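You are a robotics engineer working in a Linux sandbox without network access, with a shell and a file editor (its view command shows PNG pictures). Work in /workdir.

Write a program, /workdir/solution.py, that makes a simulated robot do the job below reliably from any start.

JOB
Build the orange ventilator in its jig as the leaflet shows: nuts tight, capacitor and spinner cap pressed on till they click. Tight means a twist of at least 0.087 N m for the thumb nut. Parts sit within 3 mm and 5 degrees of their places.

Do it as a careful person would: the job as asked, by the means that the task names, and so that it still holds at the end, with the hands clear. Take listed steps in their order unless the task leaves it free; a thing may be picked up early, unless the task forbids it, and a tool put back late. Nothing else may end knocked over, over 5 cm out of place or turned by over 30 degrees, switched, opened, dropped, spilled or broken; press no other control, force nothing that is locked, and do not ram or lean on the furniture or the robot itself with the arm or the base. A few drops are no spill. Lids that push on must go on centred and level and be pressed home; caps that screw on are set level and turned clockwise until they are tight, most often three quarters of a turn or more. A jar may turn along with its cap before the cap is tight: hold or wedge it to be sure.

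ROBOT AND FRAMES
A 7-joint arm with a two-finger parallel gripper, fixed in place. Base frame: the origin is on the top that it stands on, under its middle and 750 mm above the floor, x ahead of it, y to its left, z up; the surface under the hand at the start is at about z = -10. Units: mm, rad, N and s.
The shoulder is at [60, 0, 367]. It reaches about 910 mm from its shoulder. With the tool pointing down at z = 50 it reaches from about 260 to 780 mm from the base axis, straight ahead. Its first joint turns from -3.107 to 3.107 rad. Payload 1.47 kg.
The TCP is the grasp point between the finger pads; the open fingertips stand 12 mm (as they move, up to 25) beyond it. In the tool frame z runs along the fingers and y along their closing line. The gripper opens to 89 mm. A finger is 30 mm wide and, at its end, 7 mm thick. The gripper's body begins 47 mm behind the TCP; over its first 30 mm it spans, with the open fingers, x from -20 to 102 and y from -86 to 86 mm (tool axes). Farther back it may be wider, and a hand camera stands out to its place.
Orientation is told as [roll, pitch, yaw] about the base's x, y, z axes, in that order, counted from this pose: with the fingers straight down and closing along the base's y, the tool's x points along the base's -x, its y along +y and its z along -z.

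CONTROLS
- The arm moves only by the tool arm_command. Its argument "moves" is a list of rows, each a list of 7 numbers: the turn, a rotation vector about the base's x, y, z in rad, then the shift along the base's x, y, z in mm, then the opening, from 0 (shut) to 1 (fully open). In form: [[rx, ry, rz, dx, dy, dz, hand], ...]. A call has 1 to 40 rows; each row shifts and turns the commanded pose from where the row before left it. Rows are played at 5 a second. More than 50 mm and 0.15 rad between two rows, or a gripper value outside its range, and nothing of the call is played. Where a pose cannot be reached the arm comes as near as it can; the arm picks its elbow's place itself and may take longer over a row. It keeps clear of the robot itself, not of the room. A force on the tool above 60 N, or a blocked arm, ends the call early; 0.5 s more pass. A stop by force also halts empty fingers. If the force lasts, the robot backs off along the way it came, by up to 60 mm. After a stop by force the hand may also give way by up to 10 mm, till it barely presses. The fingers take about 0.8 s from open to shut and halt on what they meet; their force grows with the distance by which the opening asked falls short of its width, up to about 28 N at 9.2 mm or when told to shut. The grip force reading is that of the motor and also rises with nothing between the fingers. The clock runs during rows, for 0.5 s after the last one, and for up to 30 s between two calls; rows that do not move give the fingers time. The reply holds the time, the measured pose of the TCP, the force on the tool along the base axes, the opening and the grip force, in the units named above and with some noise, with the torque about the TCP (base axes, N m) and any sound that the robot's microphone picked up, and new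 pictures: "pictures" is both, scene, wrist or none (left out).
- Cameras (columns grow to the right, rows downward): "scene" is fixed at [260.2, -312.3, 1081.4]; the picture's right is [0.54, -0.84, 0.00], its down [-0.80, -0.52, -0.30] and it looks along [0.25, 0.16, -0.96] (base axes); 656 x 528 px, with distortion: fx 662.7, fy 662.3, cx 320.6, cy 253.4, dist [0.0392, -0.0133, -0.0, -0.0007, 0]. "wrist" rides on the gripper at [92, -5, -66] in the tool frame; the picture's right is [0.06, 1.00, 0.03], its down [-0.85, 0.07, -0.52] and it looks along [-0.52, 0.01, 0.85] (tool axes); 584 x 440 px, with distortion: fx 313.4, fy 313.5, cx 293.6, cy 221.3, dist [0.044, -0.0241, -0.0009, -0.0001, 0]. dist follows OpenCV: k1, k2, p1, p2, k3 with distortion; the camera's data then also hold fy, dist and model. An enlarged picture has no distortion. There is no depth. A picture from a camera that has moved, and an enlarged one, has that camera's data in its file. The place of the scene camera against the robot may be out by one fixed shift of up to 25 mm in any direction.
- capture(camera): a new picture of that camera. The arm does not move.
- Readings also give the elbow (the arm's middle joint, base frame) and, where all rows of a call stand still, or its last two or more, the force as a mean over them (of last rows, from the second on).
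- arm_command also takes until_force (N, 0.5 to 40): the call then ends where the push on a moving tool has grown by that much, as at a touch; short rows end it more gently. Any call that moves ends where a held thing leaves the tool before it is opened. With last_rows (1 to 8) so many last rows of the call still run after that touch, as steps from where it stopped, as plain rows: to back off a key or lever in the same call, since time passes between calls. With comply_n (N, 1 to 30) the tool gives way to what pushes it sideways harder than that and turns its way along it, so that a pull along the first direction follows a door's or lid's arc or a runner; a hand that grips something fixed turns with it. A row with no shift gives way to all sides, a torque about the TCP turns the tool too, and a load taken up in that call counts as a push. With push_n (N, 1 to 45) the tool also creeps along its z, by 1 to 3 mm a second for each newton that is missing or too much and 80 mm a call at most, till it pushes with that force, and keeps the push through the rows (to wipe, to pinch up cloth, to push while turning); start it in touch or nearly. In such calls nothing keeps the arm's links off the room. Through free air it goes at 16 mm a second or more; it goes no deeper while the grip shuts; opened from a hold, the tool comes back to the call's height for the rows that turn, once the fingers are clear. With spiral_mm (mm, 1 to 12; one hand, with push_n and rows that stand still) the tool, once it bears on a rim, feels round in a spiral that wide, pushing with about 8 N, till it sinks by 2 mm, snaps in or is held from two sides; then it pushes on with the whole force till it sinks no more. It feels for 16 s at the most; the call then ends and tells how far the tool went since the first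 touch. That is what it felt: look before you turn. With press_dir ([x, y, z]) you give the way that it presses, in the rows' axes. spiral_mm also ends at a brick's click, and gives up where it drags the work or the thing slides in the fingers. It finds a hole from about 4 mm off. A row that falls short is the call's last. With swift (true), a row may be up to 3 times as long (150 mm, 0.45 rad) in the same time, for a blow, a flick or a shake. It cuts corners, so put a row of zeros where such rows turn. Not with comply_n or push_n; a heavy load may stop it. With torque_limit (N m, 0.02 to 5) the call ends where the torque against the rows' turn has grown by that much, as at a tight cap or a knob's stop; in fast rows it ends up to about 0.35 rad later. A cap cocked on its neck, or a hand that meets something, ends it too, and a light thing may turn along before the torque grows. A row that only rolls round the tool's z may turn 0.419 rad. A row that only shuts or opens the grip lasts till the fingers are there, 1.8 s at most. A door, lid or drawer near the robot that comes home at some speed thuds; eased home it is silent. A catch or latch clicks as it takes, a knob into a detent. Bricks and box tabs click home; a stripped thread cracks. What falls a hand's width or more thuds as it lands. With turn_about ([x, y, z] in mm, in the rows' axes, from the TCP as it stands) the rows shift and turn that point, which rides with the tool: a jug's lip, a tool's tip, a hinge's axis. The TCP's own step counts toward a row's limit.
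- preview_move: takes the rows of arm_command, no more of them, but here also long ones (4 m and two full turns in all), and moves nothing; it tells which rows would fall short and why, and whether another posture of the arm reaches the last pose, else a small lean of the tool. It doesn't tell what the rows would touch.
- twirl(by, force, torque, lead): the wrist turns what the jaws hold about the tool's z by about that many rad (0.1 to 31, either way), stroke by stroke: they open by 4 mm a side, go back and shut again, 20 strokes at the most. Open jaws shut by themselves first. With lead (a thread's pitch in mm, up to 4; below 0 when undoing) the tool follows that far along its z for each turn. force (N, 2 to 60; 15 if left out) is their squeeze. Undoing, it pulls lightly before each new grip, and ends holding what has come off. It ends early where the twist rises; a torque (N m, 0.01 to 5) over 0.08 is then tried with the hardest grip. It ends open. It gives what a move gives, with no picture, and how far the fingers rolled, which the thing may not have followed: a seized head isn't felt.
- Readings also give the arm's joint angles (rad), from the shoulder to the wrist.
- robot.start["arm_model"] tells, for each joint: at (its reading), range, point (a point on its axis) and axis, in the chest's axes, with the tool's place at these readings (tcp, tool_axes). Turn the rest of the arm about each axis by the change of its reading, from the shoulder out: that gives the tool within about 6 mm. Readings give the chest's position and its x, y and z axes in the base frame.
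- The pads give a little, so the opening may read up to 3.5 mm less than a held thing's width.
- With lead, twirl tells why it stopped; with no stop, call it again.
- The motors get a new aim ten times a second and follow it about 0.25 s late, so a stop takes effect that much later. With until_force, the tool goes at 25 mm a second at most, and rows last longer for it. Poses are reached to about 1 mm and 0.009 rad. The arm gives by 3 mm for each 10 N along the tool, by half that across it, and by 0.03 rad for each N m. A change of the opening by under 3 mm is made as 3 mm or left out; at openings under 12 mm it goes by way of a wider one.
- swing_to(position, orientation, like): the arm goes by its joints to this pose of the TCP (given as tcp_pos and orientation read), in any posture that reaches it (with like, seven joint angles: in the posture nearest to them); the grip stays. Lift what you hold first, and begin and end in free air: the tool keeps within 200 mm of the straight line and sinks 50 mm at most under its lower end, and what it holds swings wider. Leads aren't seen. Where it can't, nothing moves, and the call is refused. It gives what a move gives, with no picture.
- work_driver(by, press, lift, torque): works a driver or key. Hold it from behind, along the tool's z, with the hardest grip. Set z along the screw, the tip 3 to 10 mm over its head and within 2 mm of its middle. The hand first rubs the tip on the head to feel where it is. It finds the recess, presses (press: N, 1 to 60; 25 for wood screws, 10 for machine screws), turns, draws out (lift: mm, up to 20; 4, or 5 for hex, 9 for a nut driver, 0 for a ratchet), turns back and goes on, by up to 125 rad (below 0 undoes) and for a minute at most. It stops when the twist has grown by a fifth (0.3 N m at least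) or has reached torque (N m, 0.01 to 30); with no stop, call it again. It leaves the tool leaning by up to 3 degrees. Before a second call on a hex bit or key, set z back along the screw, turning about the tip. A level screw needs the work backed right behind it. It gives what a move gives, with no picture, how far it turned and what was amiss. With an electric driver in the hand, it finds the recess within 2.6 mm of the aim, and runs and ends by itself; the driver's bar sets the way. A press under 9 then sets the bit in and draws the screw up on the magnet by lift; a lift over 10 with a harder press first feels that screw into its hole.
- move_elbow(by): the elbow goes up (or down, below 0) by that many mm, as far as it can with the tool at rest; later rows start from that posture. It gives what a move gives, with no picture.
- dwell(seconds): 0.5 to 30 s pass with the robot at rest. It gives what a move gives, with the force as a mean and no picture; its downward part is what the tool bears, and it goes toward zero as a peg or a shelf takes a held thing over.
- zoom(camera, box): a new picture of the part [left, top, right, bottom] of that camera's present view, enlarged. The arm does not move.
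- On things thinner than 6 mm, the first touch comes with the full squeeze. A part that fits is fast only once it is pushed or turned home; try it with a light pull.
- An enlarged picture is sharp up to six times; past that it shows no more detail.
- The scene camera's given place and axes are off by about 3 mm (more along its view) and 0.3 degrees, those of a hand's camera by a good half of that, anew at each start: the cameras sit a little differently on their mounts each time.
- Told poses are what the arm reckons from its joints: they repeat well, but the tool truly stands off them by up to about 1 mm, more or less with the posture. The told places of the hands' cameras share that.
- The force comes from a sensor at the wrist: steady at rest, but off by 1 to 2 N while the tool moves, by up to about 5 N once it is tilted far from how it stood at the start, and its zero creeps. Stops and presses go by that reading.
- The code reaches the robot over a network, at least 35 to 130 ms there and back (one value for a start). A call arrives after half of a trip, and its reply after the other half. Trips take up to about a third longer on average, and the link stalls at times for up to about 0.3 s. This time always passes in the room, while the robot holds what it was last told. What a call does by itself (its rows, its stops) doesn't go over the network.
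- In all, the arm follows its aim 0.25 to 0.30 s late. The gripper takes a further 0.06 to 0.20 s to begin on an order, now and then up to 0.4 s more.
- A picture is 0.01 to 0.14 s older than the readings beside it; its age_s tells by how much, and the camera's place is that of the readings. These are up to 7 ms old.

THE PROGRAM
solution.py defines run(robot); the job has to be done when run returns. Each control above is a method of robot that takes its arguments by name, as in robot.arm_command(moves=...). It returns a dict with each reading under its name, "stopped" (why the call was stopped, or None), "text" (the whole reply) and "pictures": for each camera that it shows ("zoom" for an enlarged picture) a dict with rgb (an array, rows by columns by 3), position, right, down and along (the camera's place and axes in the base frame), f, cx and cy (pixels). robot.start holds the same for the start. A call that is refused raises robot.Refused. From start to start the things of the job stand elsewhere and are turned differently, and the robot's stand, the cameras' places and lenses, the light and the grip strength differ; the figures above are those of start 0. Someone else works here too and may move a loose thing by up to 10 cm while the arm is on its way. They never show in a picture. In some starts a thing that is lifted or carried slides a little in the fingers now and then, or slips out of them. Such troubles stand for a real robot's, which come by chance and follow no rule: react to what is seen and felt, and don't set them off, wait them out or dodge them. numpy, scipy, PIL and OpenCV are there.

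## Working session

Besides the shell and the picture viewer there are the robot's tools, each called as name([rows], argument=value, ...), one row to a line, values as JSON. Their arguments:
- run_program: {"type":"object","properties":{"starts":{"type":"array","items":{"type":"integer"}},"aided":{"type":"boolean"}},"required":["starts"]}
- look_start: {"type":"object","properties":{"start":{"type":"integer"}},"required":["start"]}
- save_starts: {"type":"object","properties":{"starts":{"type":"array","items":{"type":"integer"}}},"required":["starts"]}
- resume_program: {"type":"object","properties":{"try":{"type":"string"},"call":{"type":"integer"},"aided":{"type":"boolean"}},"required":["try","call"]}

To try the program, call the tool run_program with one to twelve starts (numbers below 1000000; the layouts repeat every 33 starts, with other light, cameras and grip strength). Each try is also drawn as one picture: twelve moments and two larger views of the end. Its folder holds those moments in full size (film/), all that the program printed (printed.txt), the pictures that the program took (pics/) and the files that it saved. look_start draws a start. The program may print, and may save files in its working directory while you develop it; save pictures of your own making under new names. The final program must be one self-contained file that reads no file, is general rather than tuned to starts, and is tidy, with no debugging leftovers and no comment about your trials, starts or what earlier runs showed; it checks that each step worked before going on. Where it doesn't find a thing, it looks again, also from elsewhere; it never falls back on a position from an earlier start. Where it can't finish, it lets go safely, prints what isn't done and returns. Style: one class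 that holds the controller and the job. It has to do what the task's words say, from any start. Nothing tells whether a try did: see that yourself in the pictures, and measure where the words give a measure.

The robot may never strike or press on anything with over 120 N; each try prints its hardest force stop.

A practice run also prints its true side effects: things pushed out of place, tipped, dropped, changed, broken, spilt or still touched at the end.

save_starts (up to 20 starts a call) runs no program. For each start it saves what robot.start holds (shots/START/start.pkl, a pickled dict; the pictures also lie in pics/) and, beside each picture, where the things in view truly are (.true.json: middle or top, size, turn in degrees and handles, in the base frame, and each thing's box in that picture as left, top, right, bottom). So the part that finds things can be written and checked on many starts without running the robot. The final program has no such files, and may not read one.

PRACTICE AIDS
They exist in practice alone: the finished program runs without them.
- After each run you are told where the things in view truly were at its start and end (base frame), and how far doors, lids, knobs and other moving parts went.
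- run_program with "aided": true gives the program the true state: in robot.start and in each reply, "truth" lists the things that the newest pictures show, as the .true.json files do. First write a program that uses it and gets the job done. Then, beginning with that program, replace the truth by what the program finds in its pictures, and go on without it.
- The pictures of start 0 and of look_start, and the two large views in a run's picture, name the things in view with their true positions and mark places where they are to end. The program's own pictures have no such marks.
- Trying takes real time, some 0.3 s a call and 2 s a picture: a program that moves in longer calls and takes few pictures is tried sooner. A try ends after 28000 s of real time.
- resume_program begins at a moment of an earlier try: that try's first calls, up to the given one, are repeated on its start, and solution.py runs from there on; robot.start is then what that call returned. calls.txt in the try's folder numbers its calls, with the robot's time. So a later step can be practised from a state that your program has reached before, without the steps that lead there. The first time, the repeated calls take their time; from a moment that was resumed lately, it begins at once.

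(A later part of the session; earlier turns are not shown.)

```bash
cd /workdir && cat src/d_find.py src/d_hand.py
```

```text
# ---------------------------------------------------------------- finding things

# The half widths of the patch that a part covers on the table, and how far its middle may lie from the patch's.
PATCHES = {"grommet": (2, 11, 7), "spacer": (2, 13, 9), "nut": (2, 14, 7), "bush": (2, 16, 9), "cap": (2, 20, 12),
           "capacitor": (2, 22, 15), "rotor": (7, 30, 15), "stator": (22, 56, 18), "front shell": (30, 56, 18),
           "impeller": (19, 42, 70)}


def jig_sightings(view, level):
    """Places where a red bowl stands on a warm-coloured plate, the likeliest first."""
    step = 2.0
    grid = level_grid([400, -100, level], 700, step)
    pixels = project(view, grid)
    tone, seen = sample(tones(view), pixels), in_frame(view, pixels)
    red, warm = np.clip((tone[..., 1] - 0.3) / 0.25, 0, 1) * seen, (tone[..., 1] > 0.05) * seen

    def band(image, inner, outer):
        return (disc_mean(image, outer / step) * outer ** 2
                - disc_mean(image, inner / step) * inner ** 2) / (outer ** 2 - inner ** 2)

    bowl = band(red, 17, 46)
    score = (bowl - 0.5 * disc_mean(red, 11 / step) + 0.5 * band(warm, 48, 60) - 0.5 * band(warm, 95, 130)
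             - 0.5 * band(red, 50, 58)) * (bowl > 0.5)
    found = []
    while score.max() > 0.2 and len(found) < 3:
        place = grid[np.unravel_index(score.argmax(), score.shape)]
        found.append(place)
        score[np.linalg.norm(grid - place, axis=-1) < 70] = 0
    return found


def pocket_bearing(view, centre, table):
    """The way from the jig's axis to the dark walls of the capacitor's pocket, and how dark they are."""
    corners = [point((POCKET_OUT + a * 10, b * 18.8), POCKET_TOP - 2) for a, b in ((-1, -1), (1, -1), (1, 1), (-1, 1))]
    walls = np.vstack([line(a, b, 12)[:, :3] for a, b in zip(corners, corners[1:] + corners[:1])])
    floor = point((POCKET_OUT, 0), POCKET_FLOOR) + (walls - walls.mean(0)) * 0.5
    angles = np.radians(np.arange(0.0, 360.0, 1.0))
    poses = [make_pose(point(centre, table), angle) for angle in angles]
    wall_tone, floor_tone = (sample(tones(view), project(view, np.array([placed(p, part) for p in poses])))
                             for part in (walls, floor))
    score = np.minimum(floor_tone[..., 1], 0.8).mean(1) + (floor_tone - wall_tone)[..., :2].sum(-1).mean(1)
    return angles[score.argmax()], float(score.max())


def finger_mask(view, tcp, axes, gap):
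    """The pixels of a wrist picture that the fingers cover."""
    mask = np.zeros(view.rgb.shape[:2], np.uint8)
    low, high, _ = hand_boxes(gap, gap)
    for least, most in zip(low[-6:], high[-6:]):
        corners = block(least - 4, most + 4, 500) @ axes.T + tcp
        cv2.fillConvexPoly(mask, cv2.convexHull(np.int32(np.clip(project(view, corners), -3000, 3000))), 1)
    return mask > 0


def bare_table(view, typical, hidden):
    """The pixels that show the table's own top, in light or in shadow."""
    tone = tones(view)
    ground = np.broadcast_to(np.float32(typical), tone.shape)
    for dark, tolerance, sigma in ((1.0, 0.16, 40), (0.8, 0.11, 20), (0.7, 0.10, 10)):
        light, red, blue = np.moveaxis(tone - ground, -1, 0)
        like = (np.hypot(red, blue) < tolerance) & (light > -dark) & (light < 0.6 * dark) & ~hidden
        like = ndimage.binary_erosion(like, np.ones((3, 3))).astype(np.float32)
        weight = cv2.GaussianBlur(like, (0, 0), sigma)[..., None]
        ground = (cv2.GaussianBlur(tone * like[..., None], (0, 0), sigma) + 0.01 * ground) / (weight + 0.01)
    light, red, blue = np.moveaxis(tone - ground, -1, 0)
    bare = (np.hypot(red, blue) < 0.11) & (light > -0.7) & (light < 0.35) & ~hidden
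    steep = contrast(np.hypot(*np.gradient(tone, axis=(0, 1))))
    labels, _ = ndimage.label(ndimage.binary_erosion(bare & (steep < 0.02 + 2 * np.median(steep))))
    sizes = np.bincount(labels.ravel())
    return ndimage.binary_dilation((labels > 0) & (sizes[labels] > 0.15 * sizes[1:].max(initial=0)), iterations=3, mask=bare)


def lumps(covered, least=2.8):
    """The cells of a map in the middle of its covered patches, widest first, and each one's half width."""
    depth = ndimage.gaussian_filter(ndimage.distance_transform_edt(covered), 0.8) * MAP_STEP
    labels, count = ndimage.label((depth >= ndimage.maximum_filter(depth, 7)) & (depth > least), np.ones((3, 3)))
    cells = np.round(ndimage.center_of_mass(labels > 0, labels, range(1, count + 1))).astype(int)
    return sorted(((depth[tuple(cell)], tuple(cell)) for cell in cells), reverse=True)


def bulges(covered):
    """The lumps that stick out of wider patches."""
    wide = disc_mean(disc_mean(covered, 32 / MAP_STEP) > 0.9999, 32 / MAP_STEP) > 1e-4
    return lumps(covered & ~wide, 2.1)


def coloured_like(name, view, pose, table_tone):
    """Whether the picture has this part's colour where the part would be."""
    part = KINDS[name]
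    inside = placed(pose, 0.85 * part.points + 0.15 * part.middle * UP)
    tone = sample(tones(view), project(view, inside))
    light, red, blue = np.percentile(tone[:, 0], 75) - table_tone[0], np.median(tone[:, 1]), np.percentile(tone[:, 2], 25)
    neutral = abs(red) < 0.3 and blue > -0.38
    return {"bush": red > 0.05 and blue < -0.35, "nut": red < 0.5 and blue < -0.2, "grommet": neutral and light < -0.2,
            "rotor": neutral and light < 0.6, "stator": red < 0.6 and blue < -0.25, "front shell": red > 0.6,
            "impeller": red < -0.25 and blue > -0.05}.get(name, neutral and light > 0.05)


def attitudes(name, tumbled):
    """The yaws and pitches in which a part is looked for; `tumbled` adds those after a fall."""
    def all_round(pitches, period, count):
        return [(period * k / count, pitch) for pitch in pitches for k in range(count)]

    if name == "capacitor":
        return all_round((-QUARTER, 0.0), np.pi, 18)
    if name == "rotor":
        return [(0.0, 0.0)] + all_round(ROTOR_PITCHES, 2 * np.pi, 90)
    if name in ("front shell", "impeller"):
        return all_round((0.0,), QUARTER if name == "front shell" else 2 * np.pi / 3, 24)
    if name == "cap" and tumbled:
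        return [(0.0, 0.0), (0.0, np.pi)] + all_round((QUARTER,), 2 * np.pi, 24)
    return [(0.0, 0.0)] + (all_round((QUARTER,), 2 * np.pi, 24) if tumbled else [])


def neighbours(name, pose):
    """Resting poses of a large part that are near this one, but too far from it for a fit to get there."""
    part = KINDS[name]
    if name == "rotor" and abs(pitch_of(pose.axes)) > 0.5:
        middle = point(placed(pose, part.middle * UP), placed(pose, part.points)[:, 2].min())
        return [resting(name, middle, pose.scale, bearing(pose.axes[:, 1]) - QUARTER + turned, pitch)
                for turned in np.arange(-2, 3) * 0.025 for pitch in ROTOR_PITCHES]
    return [swung(pose, pose.place, turned * pose.axes[:, 2]) for turned in np.arange(-7, 8) * 0.04 if part.radius > 50]


def recognise(view, name, middle, scale, tumbled, search):
    """The pose near this point of the table in which the part best explains the view."""
    part, poses = KINDS[name], []
    for yaw, pitch in attitudes(name, tumbled):
        pose = resting(name, middle, scale, yaw, pitch)
        seen = placed(pose, part.middle * UP)
        pose.place += point(on_level(view, project(view, middle + 6 * UP), seen[2]) - seen, 0)
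        poses.append(sweep(view, part.outline, pose, search))
    rough = max(poses, key=lambda pose: pose.match + 0.05 * pose.axes[2, 2])
    others = neighbours(name, rough) if rough.match > 0.45 else []
    pose = refit(view, part.outline, rough, others, freedom(across=2, yaw=0.05, scale=0.01), (5, 3, 2))
    pose.match = (pose.match + max(rough.match, sweep(view, part.outline, pose, 0).match)) / 2
    return pose


def slipped(view, name, pose, pinch, axes, was_up):
    """The pose that a part has slid or swung into, between pads that meet it at `pinch` and close along y of `axes`."""
    part, (x, y, z) = KINDS[name], axes.T
    swing = y * (0.03 if part.height > 20 else 0.005)
    slips = [np.r_[shift, 0, 0, 0, 0] for shift in (0.3 * x, 0.2 * y, 3 * UP, 3 * was_up)]
    slips += [np.r_[np.cross(swing, pose.place - pinch), swing, 0], *freedom(scale=0.005 if part.radius > 20 else 0.02)]
    slips += [np.r_[0, 0, 0, 0.03 * pose.axes[:, 2], 0]] * int(part.radius > 50)
    others = neighbours(name, pose) if name != "rotor" else [swung(pose, pinch, 0.07 * k * y) for k in range(-13, 14)]
    near = refit(view, part.outline, pose, others, slips, (7, 5, 3, 2))
    far = refit(view, part.outline, pose, others, slips, (14, 10, 7, 5, 3, 2), search=8)
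    between_pads = ((placed(far, part.points) - pinch) @ z).min() < 2.5
    return far if between_pads and far.match > near.match + 0.15 else near


def read_label(view, pose):
    """The capacitor's pose with z toward the bold line of its print, and whether that was seen."""
    def reversed_about(pose, axis):
        flipped = SimpleNamespace(**vars(pose))
        flipped.axes = pose.axes @ turn(np.pi * np.eye(3)[axis])
        flipped.place = pose.place + pose.scale * 12.2 * (pose.axes - flipped.axes)[:, 2]
        return flipped

    facing = unit(view.eye - pose.place) @ pose.axes[:, 0]
    if abs(facing) < 0.35:
        return pose, False
    pose = pose if facing > 0 else reversed_about(pose, 2)
    y, z = np.meshgrid(np.linspace(-13, 13, 105), np.linspace(21.5, 2.9, 76))
    light = sample(tones(view), project(view, placed(pose, np.stack([0 * y + 8.2, y, z], -1))))[..., 0].copy()
    ink = cv2.morphologyEx(light, cv2.MORPH_BLACKHAT, np.ones((13, 13), np.uint8))
    upper, lower = ink[:38].mean(), ink[38:].mean()
    if max(upper, lower) < 0.07:
        return pose, False
    return (pose if upper > lower else reversed_about(pose, 0)), True


def make_thing(name, pose, sure=True):
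    """A part on the table; `sure` tells whether it is known which end is its top."""
    return SimpleNamespace(name=name, pose=pose, points=placed(pose, KINDS[name].points), sure=sure, missed=False, failed=[])


# ---------------------------------------------------------------- room for the hand

def hand_boxes(gap, closed):
    """The hand as boxes in the tool's frame: least corner, greatest corner, and the room that each wants."""
    tip, inner = tip_reach(closed), gap / 2
    boxes = [((-37, -50, -150), (37, 50, -75), 15), ((-25, -50, -75), (25, 50, -45), 10),
             ((-14, -min(inner + 49, 86), -85), (14, min(inner + 49, 86), -38), 12),
             ((-55, -16, -117), (-33, 16, -78), 15), ((20, -25, -110), (107, 18, -58), 15),
             ((-50, -50, -300), (50, 50, -150), 25)]
    for low, high, near, far in ((closed / 2 + 1, inner + 7, tip - 8, tip), (closed / 2 + 1, inner + 13, tip - 38, tip - 8),
                                 (inner, inner + 30, -40, tip - 38)):
        boxes += [((-15, low, near), (15, high, far), 6), ((-15, -high, near), (15, -low, far), 6)]
    return [np.array(column, float) for column in zip(*boxes)]


def crowding(obstacles, place, axes, gap, closed):
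    """How badly the hand would be hemmed in at this pose: 0 with room all round, 1 or more at a touch."""
    low, high, room = hand_boxes(gap, closed)
    local = (obstacles[np.linalg.norm(obstacles - place, axis=1) < 330] - place) @ axes
    if not len(local):
        return 0.0
    clear = np.maximum(low[:, None] - local, local - high[:, None]).max(-1).min(1)
    return float((np.maximum(1 - clear / room, 0) ** 2).sum())


# ---------------------------------------------------------------- grips and seats

def make_grip(offset, lean, width, tips, spot, pitch=None, past=None, cost=0.0, aside=0.0):
    """A way to take a part.

    The camera stands `offset` round from the part's y. The lowest corner of the pads is `tips` over the table and
    `past` beyond the part's point `spot`. With `pitch` the grip only serves to set the part down elsewhere, tipped so.
    The hand comes and goes `aside` toward its camera.
    """
    if past is None:
        past = np.clip(2 / np.tan(abs(lean) + 1e-6), 3, 15)
    return SimpleNamespace(offset=offset, lean=lean, width=width, tips=tips, spot=spot, pitch=pitch, past=past, cost=cost,
                           aside=aside)


def upright_grips(name):
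    """Grips on a standing part that it can be put in with."""
    part = KINDS[name]
    if name == "impeller":
        between_blades = ((-37, -0.65, 10.0, 3.5), (-32, -0.45, 12.0, 3.5), (-92, 0.45, 12.0, 3.5),
                          (-40, 0.0, 13.0, 3.5), (-100, 0.0, 13.0, 26.5))
        return [make_grip(np.radians(offset + third), lean, part.width, tips, (0, 0, 0), past=past, cost=0.1 * (tips - 10))
                for offset, lean, tips, past in between_blades for third in (0, 120, 240)]
    if name == "capacitor":
        return [make_grip(-face * QUARTER, 0.0, part.width, part.tips, (5 * face, 0, 0)) for face in (1, -1)]
    return [make_grip(offset, lean, part.width, part.tips, (0, 0, 0), cost=0.3 * abs(lean))
            for offset in (SIDES[3::6] if name == "front shell" else SIDES)
            for lean in ((0.0, -0.25, -0.5, -0.7, 0.25, 0.45) if name == "rotor" else (0.0,))]


def tipping_grip(name, pose):
    """The leaning grip on a lying part that stands it up when the hand leans the other way."""
    part, pitch = KINDS[name], pitch_of(pose.axes)
    goal = -QUARTER if abs(pitch) > 2.4 else 0.0
    top = unit(pose.axes @ turn([0.0, -goal, 0.0]) @ UP * [1, 1, 0])
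    offset, angle = bearing(-top) - bearing(pose.axes[:, 1]), abs(wrap(pitch - goal))
    if name == "rotor":
        shaft = 60 * pose.axes[2, 2] - (part.points @ pose.axes[2]).min()
        return make_grip(offset, 0.7 - angle, part.width, max(shaft - 12, 2.0), (0, 0, 60), past=0.0)
    along, lean = part.points @ pose.axes.T @ top, 0.61 - angle
    reach = min(along.max(), along.min() + 1.5 + 30 * np.cos(lean))
    return make_grip(offset, lean, part.width, 1.5, reach * top @ pose.axes, goal, past=0.0)


def grips(name, pose):
    """All ways to take a part in this pose; those that only carry it to a better place cost more."""
    part, pitch = KINDS[name], pitch_of(pose.axes)
    upright = abs(pitch) < 0.5
    ways = upright_grips(name) if upright else [tipping_grip(name, pose)]
    if name == "capacitor":
        holds = [(offset, 33.8, 2.0) for offset in (-QUARTER, QUARTER)]
        holds += [(offset, 16.4 if abs(np.cos(pitch)) > 0.5 else 24.4, 2.0) for offset in (0, np.pi)]
    elif not upright:
        holds = [(offset, 2 * part.radius, part.radius / 3) for offset in (-QUARTER, QUARTER)]
    else:
        holds = [(offset, part.width, part.tips if part.radius > 20 else 1.5) for offset in SIDES]
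    if upright and name in ("rotor", "impeller"):
        return ways
    for offset, width, tips in holds:
        carry = partial(make_grip, offset, width=width, tips=tips, spot=part.middle * UP, pitch=pitch)
        ways += [carry(lean, cost=0.6 + 0.3 * abs(lean)) for lean in (0.0, -0.25, -0.5, -0.75, 0.25, 0.45)]
        ways += [carry(lean, past=past, cost=cost, aside=10.0)
                 for lean, past, cost in ((0.0, 25.0, 0.7), (0.12, 25.0, 0.75), (0.17, 26.5, 1.0))]
    return ways


def make_step(name, entry, home, mark, lift=0.0, place=(0.0, 0.0), force=5.0, yaws=(), drop=0.0, travel=0.0, snug=False):
    """A step of the leaflet.

    The part's foot enters its seat at the height `entry` and comes to rest at `home`. It is let go `drop` over that,
    or is pressed or screwed down from there by `travel`. `mark` is the outline, `lift` over the table, by which the
    seat is sighted; `yaws` are the turns that fit. A `snug` part may stick on its way and is then pushed on.
    """
    return SimpleNamespace(name=name, entry=entry, home=home, mark=mark, lift=lift, place=place, force=force, yaws=yaws,
                           drop=drop, travel=travel, snug=snug)


PROBES = [(radius * heading(2.4 * k), 0.015 * radius * (0, 1, -1)[k % 3])
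          for k, radius in enumerate([0.0, 0.0, *np.linspace(1.0, 2.8, 14)])]
STEPS = [make_step("capacitor", POCKET_TOP, 33.4, pocket_outline, place=(POCKET_OUT, 0.0), yaws=(0.0, np.pi), travel=1.2),
         make_step("bush", 26.1, 21.2, seat_outline, force=6.0),
         make_step("stator", 52.0, 28.3, jig_outline, force=10.0),
         make_step("rotor", 62.0, 22.9, jig_outline, force=6.0),
         make_step("spacer", 142.0, 57.4, shaft_outline, 22.9, drop=12.5),
         make_step("bush", 142.0, 69.2, shaft_outline, 22.9),
         make_step("front shell", 142.0, 50.4, studs_outline, force=12.0, yaws=tuple(SIDES[3::6])),
         *[make_step(name, STUD_TOP, home, partial(thread_edges, stud=stud), place=stud[:2], force=3.5, travel=travel)
           for name, home, travel in (("grommet", 82.6, 0.0), ("nut", 98.2, 4.4)) for stud in stud_places()],
         make_step("impeller", 142.0, 111.4, shaft_outline, 22.9, force=6.0, snug=True),
         make_step("cap", 142.0, 134.0, hub_outline, 111.4, travel=1.2)]
```

```bash
cd /workdir && cat src/e_arm.py src/f_scan.py
```

```text
class Trouble(Exception):
    """A step went wrong; `final` tells that it is of no use to try it again."""

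    def __init__(self, text, final=False):
        super().__init__(text)
        self.final = final


class Assembler:
    """Drives the robot through the job."""

    def __init__(self, robot):
        self.robot = robot
        self.model = robot.start["arm_model"]
        self.aim_axes, self.clicked = np.eye(3), False
        self.note(robot.start)
        self.opening = self.gap
        self.lens = make_view(robot.start["pictures"]["wrist"])
        self.lens_place = (self.lens.eye - self.tcp) @ self.axes
        self.lens_axes = self.axes.T @ self.lens.axes
        self.mount_fix = np.zeros(6)
        self.table, self.scale = -6.0, 1.0
        self.jig = None
        self.things, self.clutter, self.built = [], np.zeros((0, 3)), []
        self.cells = self.bare = self.seen = self.bounds = self.table_tone = None
        self.loose = Counter({name: part.count for name, part in KINDS.items()})
        self.last_met, self.not_there, self.lenience = {}, [], 0.0
        self.held = None

    # ------------------------------------------------------------ the arm

    def note(self, reply):
        self.reply = reply
        self.tcp = np.array(reply["tcp_pos"], float)
        self.axes = Rotation.from_euler("xyz", reply["orientation"]).as_matrix() @ TOOL_DOWN
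        self.joints = np.array(reply["joint angles"], float)
        self.force = np.array(reply["wrist_force"], float)
        self.gap = float(reply["finger_gap"])
        self.clicked |= any(sound in reply["text"].partition("heard")[2] for sound in ("snap", "click"))
        self.aim = self.tcp
        if angle_between(self.axes, self.aim_axes) > 0.012:
            self.aim_axes = self.axes
        return reply

    def forward(self, joints):
        """The tool's place and axes at these joint angles, and each joint's axis and a point on it."""
        turned, shift = np.eye(3), np.array(self.robot.start["chest position"], float)
        lines, points = [], []
        for axis, pivot, angle in zip(unit(np.array(self.model["axis"])), np.array(self.model["point"]),
                                      joints - self.model["at"]):
            lines.append(turned @ axis)
            points.append(turned @ pivot + shift)
            own = cv2.Rodrigues(axis * angle)[0]
            shift, turned = shift + turned @ (pivot - own @ pivot), turned @ own
        return (turned @ self.model["tcp"] + shift, turned @ np.array(self.model["tool_axes"]).T,
                np.array(lines), np.array(points))

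    def near_wall(self, place, axes):
        """Whether the hand, its camera or the wrist would pass the back or an end of the table, as far as that is known."""
        if self.bounds is None:
            return False
        local = ((place + np.array([[0, 0, -60], [92, -5, -80], [0, 0, -260]]) @ axes.T - self.jig.place) @ self.jig.axes)[:, :2]
        radii = np.array([[90], [45], [80]])
        return (local - radii < self.bounds[0]).any() or (local + radii > self.bounds[1]).any()

    def posture(self, place, axes):
        """Joint angles for this pose with the elbow straight up; None where they come near a limit."""
        if place[2] > 200 and apart(place, SHOULDER) < 240 or self.near_wall(place, axes):
            return None
        azimuth = bearing(place[:2] - SHOULDER)
        joints = np.array([azimuth, 0.4, 0.0, 1.9, 0.0, 0.9, wrap(azimuth - side_of(axes))])
        free = [0, 1, 3, 4, 5, 6]
        for _ in range(40):
            at, now, lines, points = self.forward(joints)
            error = np.r_[(place - at) / 300, cv2.Rodrigues(axes @ now.T)[0].ravel()]
            if np.linalg.norm(error) < 5e-4:
                low, high = np.array(self.model["range"]).T
                inside = (joints > low + 0.05).all() and (joints < high - 0.05).all()
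                return joints if inside and joints[3] > 0.55 and abs(joints[4]) < (1.6 if joints[5] > 0.25 else 0.6) else None
            slopes = np.vstack([np.cross(lines, at - points).T / 300, lines.T])[:, free]
            step = slopes.T @ np.linalg.solve(slopes @ slopes.T + 1e-3 * np.eye(6), error)
            joints[free] += step * min(1.0, 0.4 / np.abs(step).max())
        return None

    def play(self, rows, **options):
        for first in range(0, len(rows), 40):
            self.note(self.robot.arm_command(moves=np.array(rows[first:first + 40], float).tolist(), **options))
            if self.held and self.gap < self.held.gap - 4:
                self.last_met[self.held.name] = point(self.tcp, self.table)
                name, self.held = self.held.name, None
                raise Trouble(f"the {name} slipped out of the fingers")
            if self.reply["stopped"]:
                break
        return self.reply["stopped"]

    def rows_to(self, place, axes, step=45.0):
        shift, twist = place - self.aim, turn_vector(axes @ self.aim_axes.T)
        count = int(max(1, np.ceil(np.linalg.norm(shift) / step), np.ceil(np.linalg.norm(twist) / 0.14)))
        self.aim, self.aim_axes = np.array(place, float), axes
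        return [[*twist / count, *shift / count, self.opening / FULL_GAP]] * count

    def still(self, count):
        return [[0, 0, 0, 0, 0, 0, self.opening / FULL_GAP]] * count

    def move(self, place=None, axes=None, step=45.0, rest=1, **options):
        """A straight move; tells why it was stopped, if it was."""
        rows = self.rows_to(self.tcp if place is None else place, self.aim_axes if axes is None else axes, step)
        return self.play(rows + self.still(0 if options else rest), **options)

    def way_across(self, place, axes):
        """Poses on the way to this one, round the robot's base; the wrist turns far only with the fingers straight down."""
        azimuths = np.array([bearing(at[:2] - SHOULDER) for at in (self.aim, place)])
        middles = azimuths - [self.joints[6], 0.0]
        sides = middles + wrap([side_of(self.aim_axes), side_of(axes)] - middles)
        stops = [np.r_[at, side, turn_vector(tool_axes(side).T @ turned)]
                 for at, side, turned in zip((self.aim, place), sides, (self.aim_axes, axes))]
        if np.ptp(sides - azimuths) > 0.6:
            stops[1:1] = [np.r_[self.within_reach(stop[:3], tool_axes(azimuth)), stop[3], 0, 0, 0]
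                          for stop, azimuth in zip(stops, azimuths)]
        for start, end in zip(stops, stops[1:]):
            change, nearest = end - start, min(300.0, apart(start, SHOULDER), apart(end, SHOULDER))
            count = max(np.linalg.norm(change[:3]) / 42, abs(change[3]) / 0.14, np.linalg.norm(change[4:]) / 0.12)
            for stop in np.linspace(start, end, int(np.ceil(count)) + 1)[1:]:
                out = stop[:2] - SHOULDER
                yield point(SHOULDER + unit(out) * max(np.linalg.norm(out), nearest), stop[2]), tool_axes(stop[3]) @ turn(stop[4:])

    def within_reach(self, place, axes):
        """The nearest place at this height, toward the middle of the arm's range, that the tool reaches with these axes."""
        missing = MID_REACH - apart(place, SHOULDER)
        for shift in np.arange(0.0, min(abs(missing), 210), 20):
            near = place + np.sign(missing) * shift * heading(bearing(place[:2] - SHOULDER))
            if self.posture(near, axes) is not None:
                return near
        return place

    def raised(self, poses):
        """The poses, lifted till the hand and its load pass over all that stands on the table."""
        places = np.array([place for place, _ in poses])
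        heights = np.full(len(poses), BLIND_HEIGHT)
        if len(self.clutter):
            points, relief = self.obstacles(), np.zeros(self.bare.shape)
            np.maximum.at(relief, self.cell_of(points), points[:, 2] - self.table)
            tallest = max((KINDS[name].height for name in +self.loose), default=0) * self.scale
            relief = np.maximum(ndimage.maximum_filter(relief, 31), tallest)
            low, high, _ = hand_boxes(max(self.gap, self.opening), min(self.gap, self.opening))
            load = [placed(self.held, KINDS[self.held.name].points)] if self.held else []
            body = np.vstack([block(least, most, 25) for least, most in zip(low, high)] + load)
            heights = np.array([(relief[self.cell_of(place + body @ axes.T)] - body @ axes[2]).max() for place, axes in poses])
            along = np.r_[0, np.cumsum(np.linalg.norm(np.diff(places[:, :2], axis=0), axis=1) + 10)]
            heights = (np.minimum(heights + 15, TOP_HEIGHT) - 0.7 * np.abs(along - along[:, None])).max(1)
        places[:, 2] = np.maximum(places[:, 2], self.table + heights)
        return [(self.within_reach(place, axes), axes) for place, (_, axes) in zip(places, poses)]

    def way_to(self, place, axes):
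        """The poses from over the hand to over this place; lifting them can move them aside, so it is done twice."""
        return self.raised(self.raised([(self.aim, self.aim_axes), *self.way_across(place, axes)]))

    def clear_of_robot(self, place, axes):
        """Whether the arm gets to this pose without meeting its own body."""
        if apart(place, SHOULDER) > 340:
            return True
        way = self.way_to(place, axes)
        way = way[::len(way) // 34 + 1] + [(at, axes) for at in np.linspace(way[-1][0], place, 5)]
        rows = [[*turn_vector(next_axes @ last_axes.T), *(at - last), 0.6]
                for (last, last_axes), (at, next_axes) in zip([(self.aim, self.aim_axes)] + way, way)]
        return "fall short" not in self.robot.preview_move(moves=np.array(rows).tolist())["text"]

    def follow(self, poses, step=49.0, **options):
        stopped = self.play([row for at, axes in poses for row in self.rows_to(at, axes, step)], **options)
        if stopped or np.linalg.norm(self.tcp - poses[-1][0]) > 10:
            raise Trouble("the arm did not get where it was sent")

    def raise_elbow(self):
        """Takes the elbow back to straight up where it has drifted aside."""
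        joints = self.posture(self.aim, self.aim_axes)
        if abs(self.joints[2]) > 0.3 and joints is not None:
            stray = np.linalg.norm(self.forward((joints + self.joints) / 2)[0] - self.forward(joints)[0])
            if stray > 10:
                self.move(self.aim + min(stray, 60) * UP)
            angles = Rotation.from_matrix(self.aim_axes @ TOOL_DOWN).as_euler("xyz")
            try:
                self.note(self.robot.swing_to(position=self.aim.tolist(), orientation=angles.tolist(), like=joints.tolist()))
            except self.robot.Refused:
                self.note(self.robot.move_elbow(by=150))

    def travel(self, place, axes):
        """Goes to a pose over the top of all that stands on the table, and comes down to it gently."""
        place = np.array(place, float)
        if np.linalg.norm(place - self.aim) > 25 or angle_between(axes, self.aim_axes) > 0.15:
            way = self.way_to(place, axes)
            if np.linalg.norm(way[0][0] - self.aim) > 3:
                self.follow(way[:1])
            self.follow(way[1:])
            self.raise_elbow()
        self.follow([(place, axes), (place, axes)], 10.0, until_force=8.0)

    def roomiest(self, poses, gap, closed, extra=0.0, but=None):
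        """Which of these tool poses is within reach and leaves the hand most room, and how hemmed in it is there."""
        obstacles = np.vstack([self.obstacles(but), TRUNK + self.table * UP])
        costs = extra + np.array([crowding(obstacles, place, axes, gap, closed)
                                  + 0.01 * wrap(side_of(axes) - bearing(place[:2] - SHOULDER)) ** 2 for place, axes in poses])
        for index in np.argsort(costs):
            place, axes = poses[index]
            if all(self.posture(place + rise * UP, axes) is not None for rise in (0, 70)) and self.clear_of_robot(place, axes):
                return index, costs[index]
        return None, np.inf

    # ------------------------------------------------------------ the cameras

    def picture(self, camera="wrist"):
        view = make_view(self.robot.capture(camera=camera)["pictures"][camera])
        return remount(view, self.mount_fix) if camera == "wrist" else view

    def wrist_view(self):
        """The wrist camera where it is now, without a new picture."""
        view = SimpleNamespace(**vars(self.lens))
        view.eye, view.axes = self.tcp + self.axes @ self.lens_place, self.axes @ self.lens_axes
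        return remount(view, self.mount_fix)

    def close_up(self, points, margin):
        """An enlarged wrist picture that takes in these points and a margin about them."""
        view, points = self.wrist_view(), np.atleast_2d(points)
        pixels = project(view, points)
        pad = margin * view.focal[0] / max(((points - view.eye) @ view.axes[:, 2]).min(), 50.0)
        size = np.array(view.rgb.shape[1::-1])
        low, high = np.clip(pixels.min(0) - pad, 0, size - 20), np.clip(pixels.max(0) + pad, 20, size)
        box = [int(v) for v in (*low, *np.maximum(high, low + 20))]
        return remount(make_view(self.robot.zoom(camera="wrist", box=box)["pictures"]["zoom"]), self.mount_fix)

    def look_down(self, target, height, side):
        """Takes the wrist camera over the target, looking straight down, as near to `side` as can be reached."""
        for pull in (0, 60, -60, 120, -120, 200):
            eye = point(target[:2] - pull * unit(target[:2] - SHOULDER), self.table + height)
            for offset in sorted(np.arange(-3.0, 3.1, 0.25), key=abs):
                down = -heading(side + offset)
                axes = np.array([np.cross(down, -UP), down, -UP]).T @ self.lens_axes.T
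                place = eye - axes @ self.lens_place
                if self.posture(place, axes) is not None:
                    return self.travel(place, axes)
        raise Trouble("no view from above can be reached")

    def look_at(self, target, distance, side):
        """Puts the target in the middle of the wrist camera's picture, with the fingers down."""
        axes = tool_axes(side)
        self.travel(target - axes @ (self.lens_axes[:, 2] * distance + self.lens_place), axes)

    # ------------------------------------------------------------ the jig

    def sight_jig(self, guess):
        """Looks down on a place; the jig's pose and the picture of it if it is there."""
        self.look_down(guess, 330, bearing(guess[:2] - SHOULDER) + 1.6)
        for place in jig_sightings(self.picture(), self.table + 34)[:2]:
            view = self.close_up(place, 80)
            for centre in jig_sightings(view, self.table + 34)[:1]:
                seat = sweep(view, seat_outline, make_pose(point(centre, self.table)), 10)
                seat = fit([view], seat_outline, seat, freedom(across=2, up=3, scale=0.03), (5, 3, 2))
                pose = make_pose(seat.place, pocket_bearing(view, seat.place, self.table)[0])
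                pose = fit([view], jig_outline, pose, freedom(across=2, up=5, yaw=0.03, scale=0.03), (12, 9, 6, 4, 3, 2))
                if pose.match > 0.55:
                    return pose, view
        return None, None

    def find_jig(self):
        """Finds the jig, and from views all round it the kit's scale, the table and the camera's true mount."""
        guesses = jig_sightings(make_view(self.robot.start["pictures"]["scene"]), 25)[:2]
        guesses += [point(SHOULDER, 0) + 470 * heading(azimuth) for azimuth in (-0.2, 0.5, -0.9, 0.15, -0.55, -1.3)]
        for guess in guesses:
            pose, top = self.sight_jig(guess)
            if pose is not None:
                break
        else:
            raise Trouble("the jig was not found")
        azimuth, views = bearing(pose.place[:2] - SHOULDER), [top]
        for side, distance, aside in ((2.5, 230, 0), (1.1, 300, 60), (-1.1, 300, -60), (-2.5, 230, 0)):
            self.look_at(pose.place + 60 * UP + aside * heading(azimuth + side + np.pi / 2), distance, azimuth + side)
            views.append(self.close_up(np.vstack([placed(pose, stud_places() + STUD_TOP * UP), pose.place + 20 * UP]), 14))
        self.jig = fit(views, jig_outline, pose, freedom(across=3, up=5, yaw=0.03, scale=0.03),
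                       (10, 9, 7, 5, 4, 3, 2, 2), search=12, mount=np.array([2, 2, 2, 0.003, 0.003, 0.003]))
        if self.jig.match < 0.5:
            raise Trouble("the views of the jig do not agree")
        self.mount_fix, self.table, self.scale = self.jig.fix, self.jig.place[2], self.jig.scale

    # ------------------------------------------------------------ the table

    def cell_of(self, places):
        """Rows and columns of the map at these places."""
        steps = (self.cells[[1, 0], [0, 1]] - self.cells[0, 0]) / MAP_STEP ** 2
        cells = np.clip(np.round((places - self.cells[0, 0]) @ steps.T).astype(int), 0, len(self.cells) - 1)
        return cells[..., 0], cells[..., 1]

    def shade(self, view, points, margin):
        """The cells of the map that these points cover, as seen in the view."""
        mask = np.zeros(self.bare.shape, np.float32)
        mask[self.cell_of(view.eye + (points - view.eye) * (view.eye[2] - self.cells[0, 0, 2]) / (view.eye[2] - points[:, 2:]))] = 1
        return disc_mean(mask, margin / MAP_STEP) > 1e-3

    def scan(self, target, height=400.0, turned=0.0, sought=None):
        """Looks down on the table about this place, and brings the map and the list of things up to date."""
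        self.opening = FULL_GAP
        self.look_down(target, height, bearing(-self.jig.axes[:, 0]) + turned)
        view = self.picture()
        hidden = finger_mask(view, self.tcp, self.axes, self.gap)
        pixels = project(view, self.cells)
        seen = in_frame(view, pixels, 3) & (sample(np.uint8(hidden), pixels) == 0)
        if self.table_tone is None:
            local = (self.cells - self.jig.place) @ self.jig.axes
            about = seen & (local[..., 0] > -100) & (np.abs(np.linalg.norm(local, axis=-1) - 170) < 70)
            self.table_tone = np.median(sample(tones(view), pixels)[about], 0)
        bare = seen & (sample(np.float32(bare_table(view, self.table_tone, hidden)), pixels) > 0.5)
        self.doubt(view, bare)
        known = ~seen | self.shade(view, np.vstack(self.built + [thing.points for thing in self.things]), 5)
        for size, cell in lumps(~bare) + (bulges(~bare) if sought and not self.named(sought) else []):
            place = self.cells[cell]
            if not known[cell] and size < 56 and apart(place, view.eye) < 0.85 * height and apart(place, SHOULDER) < 880:
                thing = self.identify(point(place, self.table), size, sought)
                self.things.append(thing)
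                known |= self.shade(view, thing.points, 5)
        parts = self.shade(view, np.vstack(self.built + [thing.points for thing in self.things if thing.name]), 9)
        self.seen |= seen
        self.bare |= bare | (seen & parts)
        self.clutter = self.clutter_points()

    def doubt(self, view, bare):
        """Where bare table shows in place of a thing, forgets it, or ranks it last if it is a part."""
        for thing in self.things:
            body = ndimage.binary_erosion(self.shade(view, thing.points, 4), iterations=3)
            thing.missed = body.any() and bare[body].mean() > 0.5
        self.things = [thing for thing in self.things if thing.name or not thing.missed]

    def sightings(self, view, name, places, tumbled, search):
        """The parts of this kind that the view shows resting near these places."""
        for place in places:
            pose = recognise(view, name, place, self.scale, tumbled, search)
            pose.match -= 0.0 if coloured_like(name, view, pose, self.table_tone) else 0.15
            pose.match -= 0.09 * sum(apart(pose.place, empty) < 12 for other, empty in self.not_there if other == name)
            if pose.match > KINDS[name].enough - tumbled * self.lenience:
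                yield make_thing(name, *read_label(view, pose)) if name == "capacitor" else make_thing(name, pose)

    def identify(self, middle, size, sought):
        """The part that makes a patch of this half width on the table; a thing without a name if it is none."""
        view = self.close_up(middle, 110 if size > 18 else 80)
        found = [thing for name, (least, most, search) in PATCHES.items() if self.loose[name] and least < size < most
                 for thing in self.sightings(view, name, [middle], name == sought, search + 4 * (size < 4.5))]
        if not found:
            return SimpleNamespace(name=None, points=middle + column(size, 0, min(45, 3 * size)))
        thing = max(found, key=lambda thing: thing.pose.match)
        twins = [other for other in self.things if other.name in (None, thing.name)
                 and apart(other.points.mean(0), thing.points.mean(0)) < KINDS[thing.name].radius]
        self.things = [other for other in self.things if not any(other is twin for twin in twins)]
        return max([thing] + [twin for twin in twins if twin.name], key=lambda thing: thing.pose.match)

    def clutter_points(self):
        """Points on what covers the table besides the parts; a large thing behind the jig rises like the leaflet."""
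        covered, (rows, columns) = ~self.bare, np.indices(self.bare.shape)
        large = cv2.morphologyEx(np.uint8(covered), cv2.MORPH_OPEN, np.ones((65, 65), np.uint8)) > 0
        front = np.minimum.accumulate(np.where(covered, len(covered) - 1, columns)[:, ::-1], axis=1)[:, ::-1]
        depth = (front - columns) * MAP_STEP
        rising = large & (front < len(covered) / 2) & self.seen[rows, front - 8] & (depth < 280)
        heights = np.where(rising, np.minimum(2 * depth, 280), 45 * (self.seen & ndimage.binary_opening(covered)))
        heights, cells = ndimage.maximum_filter(heights, 2)[::3, ::3], self.cells[::3, ::3] - 6 * UP
        lowest = ndimage.minimum_filter(heights, 3)
        walls = [cells[(lowest < z - 12) & (z < heights)] + z * UP for z in range(13, 280, 9)]
        return np.vstack(walls + [cells[heights > 0] + heights[heights > 0, None] * UP, STAND])

    def obstacles(self, but=None):
        """Points on all that the hand has to keep clear of."""
        return np.vstack([self.clutter] + self.built + [thing.points for thing in self.things if thing is not but])

    def named(self, name):
        return [thing for thing in self.things if thing.name == name]

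    def survey(self):
        """Maps the table round the jig and finds the parts on it."""
        self.cells = self.jig.place + level_grid(6 * UP, MAP_HALF, MAP_STEP) @ self.jig.axes.T
        self.bare, self.seen = np.zeros((2, *self.cells.shape[:2]), bool)
        self.built = [placed(self.jig, JIG_POINTS)]
        for aside in (0, 300, -300):
            self.scan(placed(self.jig, (40, aside, 0)), 480)
        top = ((self.cells[self.bare] - self.jig.place) @ self.jig.axes)[:, :2]
        self.bounds = top.min(0), top.max(0) + [np.inf, 0]
        if not self.named("rotor"):
            self.search("rotor")

    def scan_jig(self, name):
        """Looks from all round whether a part has fallen onto the jig or onto what is built in it."""
        views, built = [], np.vstack(self.built)
        for side in SIDES[3::6]:
            self.look_down(placed(self.jig, 70 * heading(side)), 380, bearing(-self.jig.axes[:, 0]))
            views.append(self.close_up(self.jig.place + 40 * UP, 90))
        ledges = placed(self.jig, np.vstack([29 * heading(SIDES[::3]), np.clip(80 * heading(SIDES), -60, 60)]))
        ledges[:, 2] = [built[np.linalg.norm(built[:, :2] - ledge[:2], axis=1) < 4, 2].max() for ledge in ledges]
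        seats = [*placed(self.jig, stud_places()), self.jig.place]
        found = [thing for view in views for thing in self.sightings(view, name, ledges, True, 12)
                 if min(apart(thing.pose.place, seat) for seat in seats) > 7]
        for thing in found:
            matches = [fit([view], KINDS[name].outline, thing.pose, freedom(across=0.5), (3, 2)).match for view in views]
            thing.pose.match = np.mean(sorted(matches)[1:])
        self.things += sorted((thing for thing in found if thing.pose.match > 0.45), key=lambda thing: thing.pose.match)[-1:]

    def scan_anew(self, name, target, turned):
        self.things = [thing for thing in self.things if thing.name or apart(thing.points[0], target) > 260]
        self.scan(target, 400, turned, sought=name)

    def search(self, name):
        """Looks for a part from more and more places, first where it was last met; the last round takes a poorer match."""
        places = [(150, 0), (0, 200), (0, -200), (220, 250), (220, -250), (-90, 0), (-60, 400), (-60, -400), (380, 0)]
        looks = [(self.scan_anew, placed(self.jig, point(xy, 0)), turned) for turned in (1.2, -1.2) for xy in places]
        if name in self.last_met:
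            near = apart(self.last_met[name], self.jig.place) < 130
            looks[:0] = ([(self.scan_anew, self.last_met[name], turned) for turned in (0.0, 2.0)]
                         + [(self.scan_jig,)] * near)
        for count, (look, *where) in enumerate(looks):
            self.lenience = 0.07 * (count >= len(looks) - len(places))
            look(name, *where)
            self.lenience = 0.0
            if self.named(name):
                return
        raise Trouble(f"no {name} was found", final=True)

    def free_spots(self, radius):
        """Places well within reach with the most room round them, the best first."""
        covered = ~self.bare
        covered[self.cell_of(self.obstacles())] = True
        room = ndimage.distance_transform_edt(~covered) * MAP_STEP
        reach = np.linalg.norm(self.cells[..., :2] - SHOULDER, axis=-1)
        merit = (np.minimum(room, radius + 110) - np.maximum(np.abs(reach - MID_REACH) - 90, 0)
                 - 0.04 * np.linalg.norm(self.cells - self.tcp, axis=-1))
        merit[(room < radius + 20) | (np.abs(reach - 470) > 190)] = -np.inf
        spots = []
        while len(spots) < 6 and merit.max() > -np.inf:
            spots.append(point(self.cells[np.unravel_index(merit.argmax(), merit.shape)], self.table))
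            merit[np.linalg.norm(self.cells - spots[-1], axis=-1) < 60] = -np.inf
        return spots

    def feel_table(self):
        """Touches the table with the fingertips, which puts its height and the camera's mount right."""
        poses = [(spot + tip_reach(20) * UP, tool_axes(side)) for spot in self.free_spots(20)[:2] for side in SIDES[::3]]
        place, axes = poses[self.roomiest(poses, 20, 20)[0]]
        self.opening = 20.0
        self.travel(place + 14 * UP, axes)
        if not self.move(place - 8 * UP, step=1.5, until_force=2.5):
            raise Trouble("the table was not felt")
        error = self.tcp[2] - tip_reach(self.gap) - self.table
        self.mount_fix[:3] -= error * self.lens_axes[2]
        self.table += error
        for pose in [self.jig] + [thing.pose for thing in self.things if thing.name]:
            pose.place[2] += error
        for points in self.built + [thing.points for thing in self.things]:
            points[:, 2] += error
```

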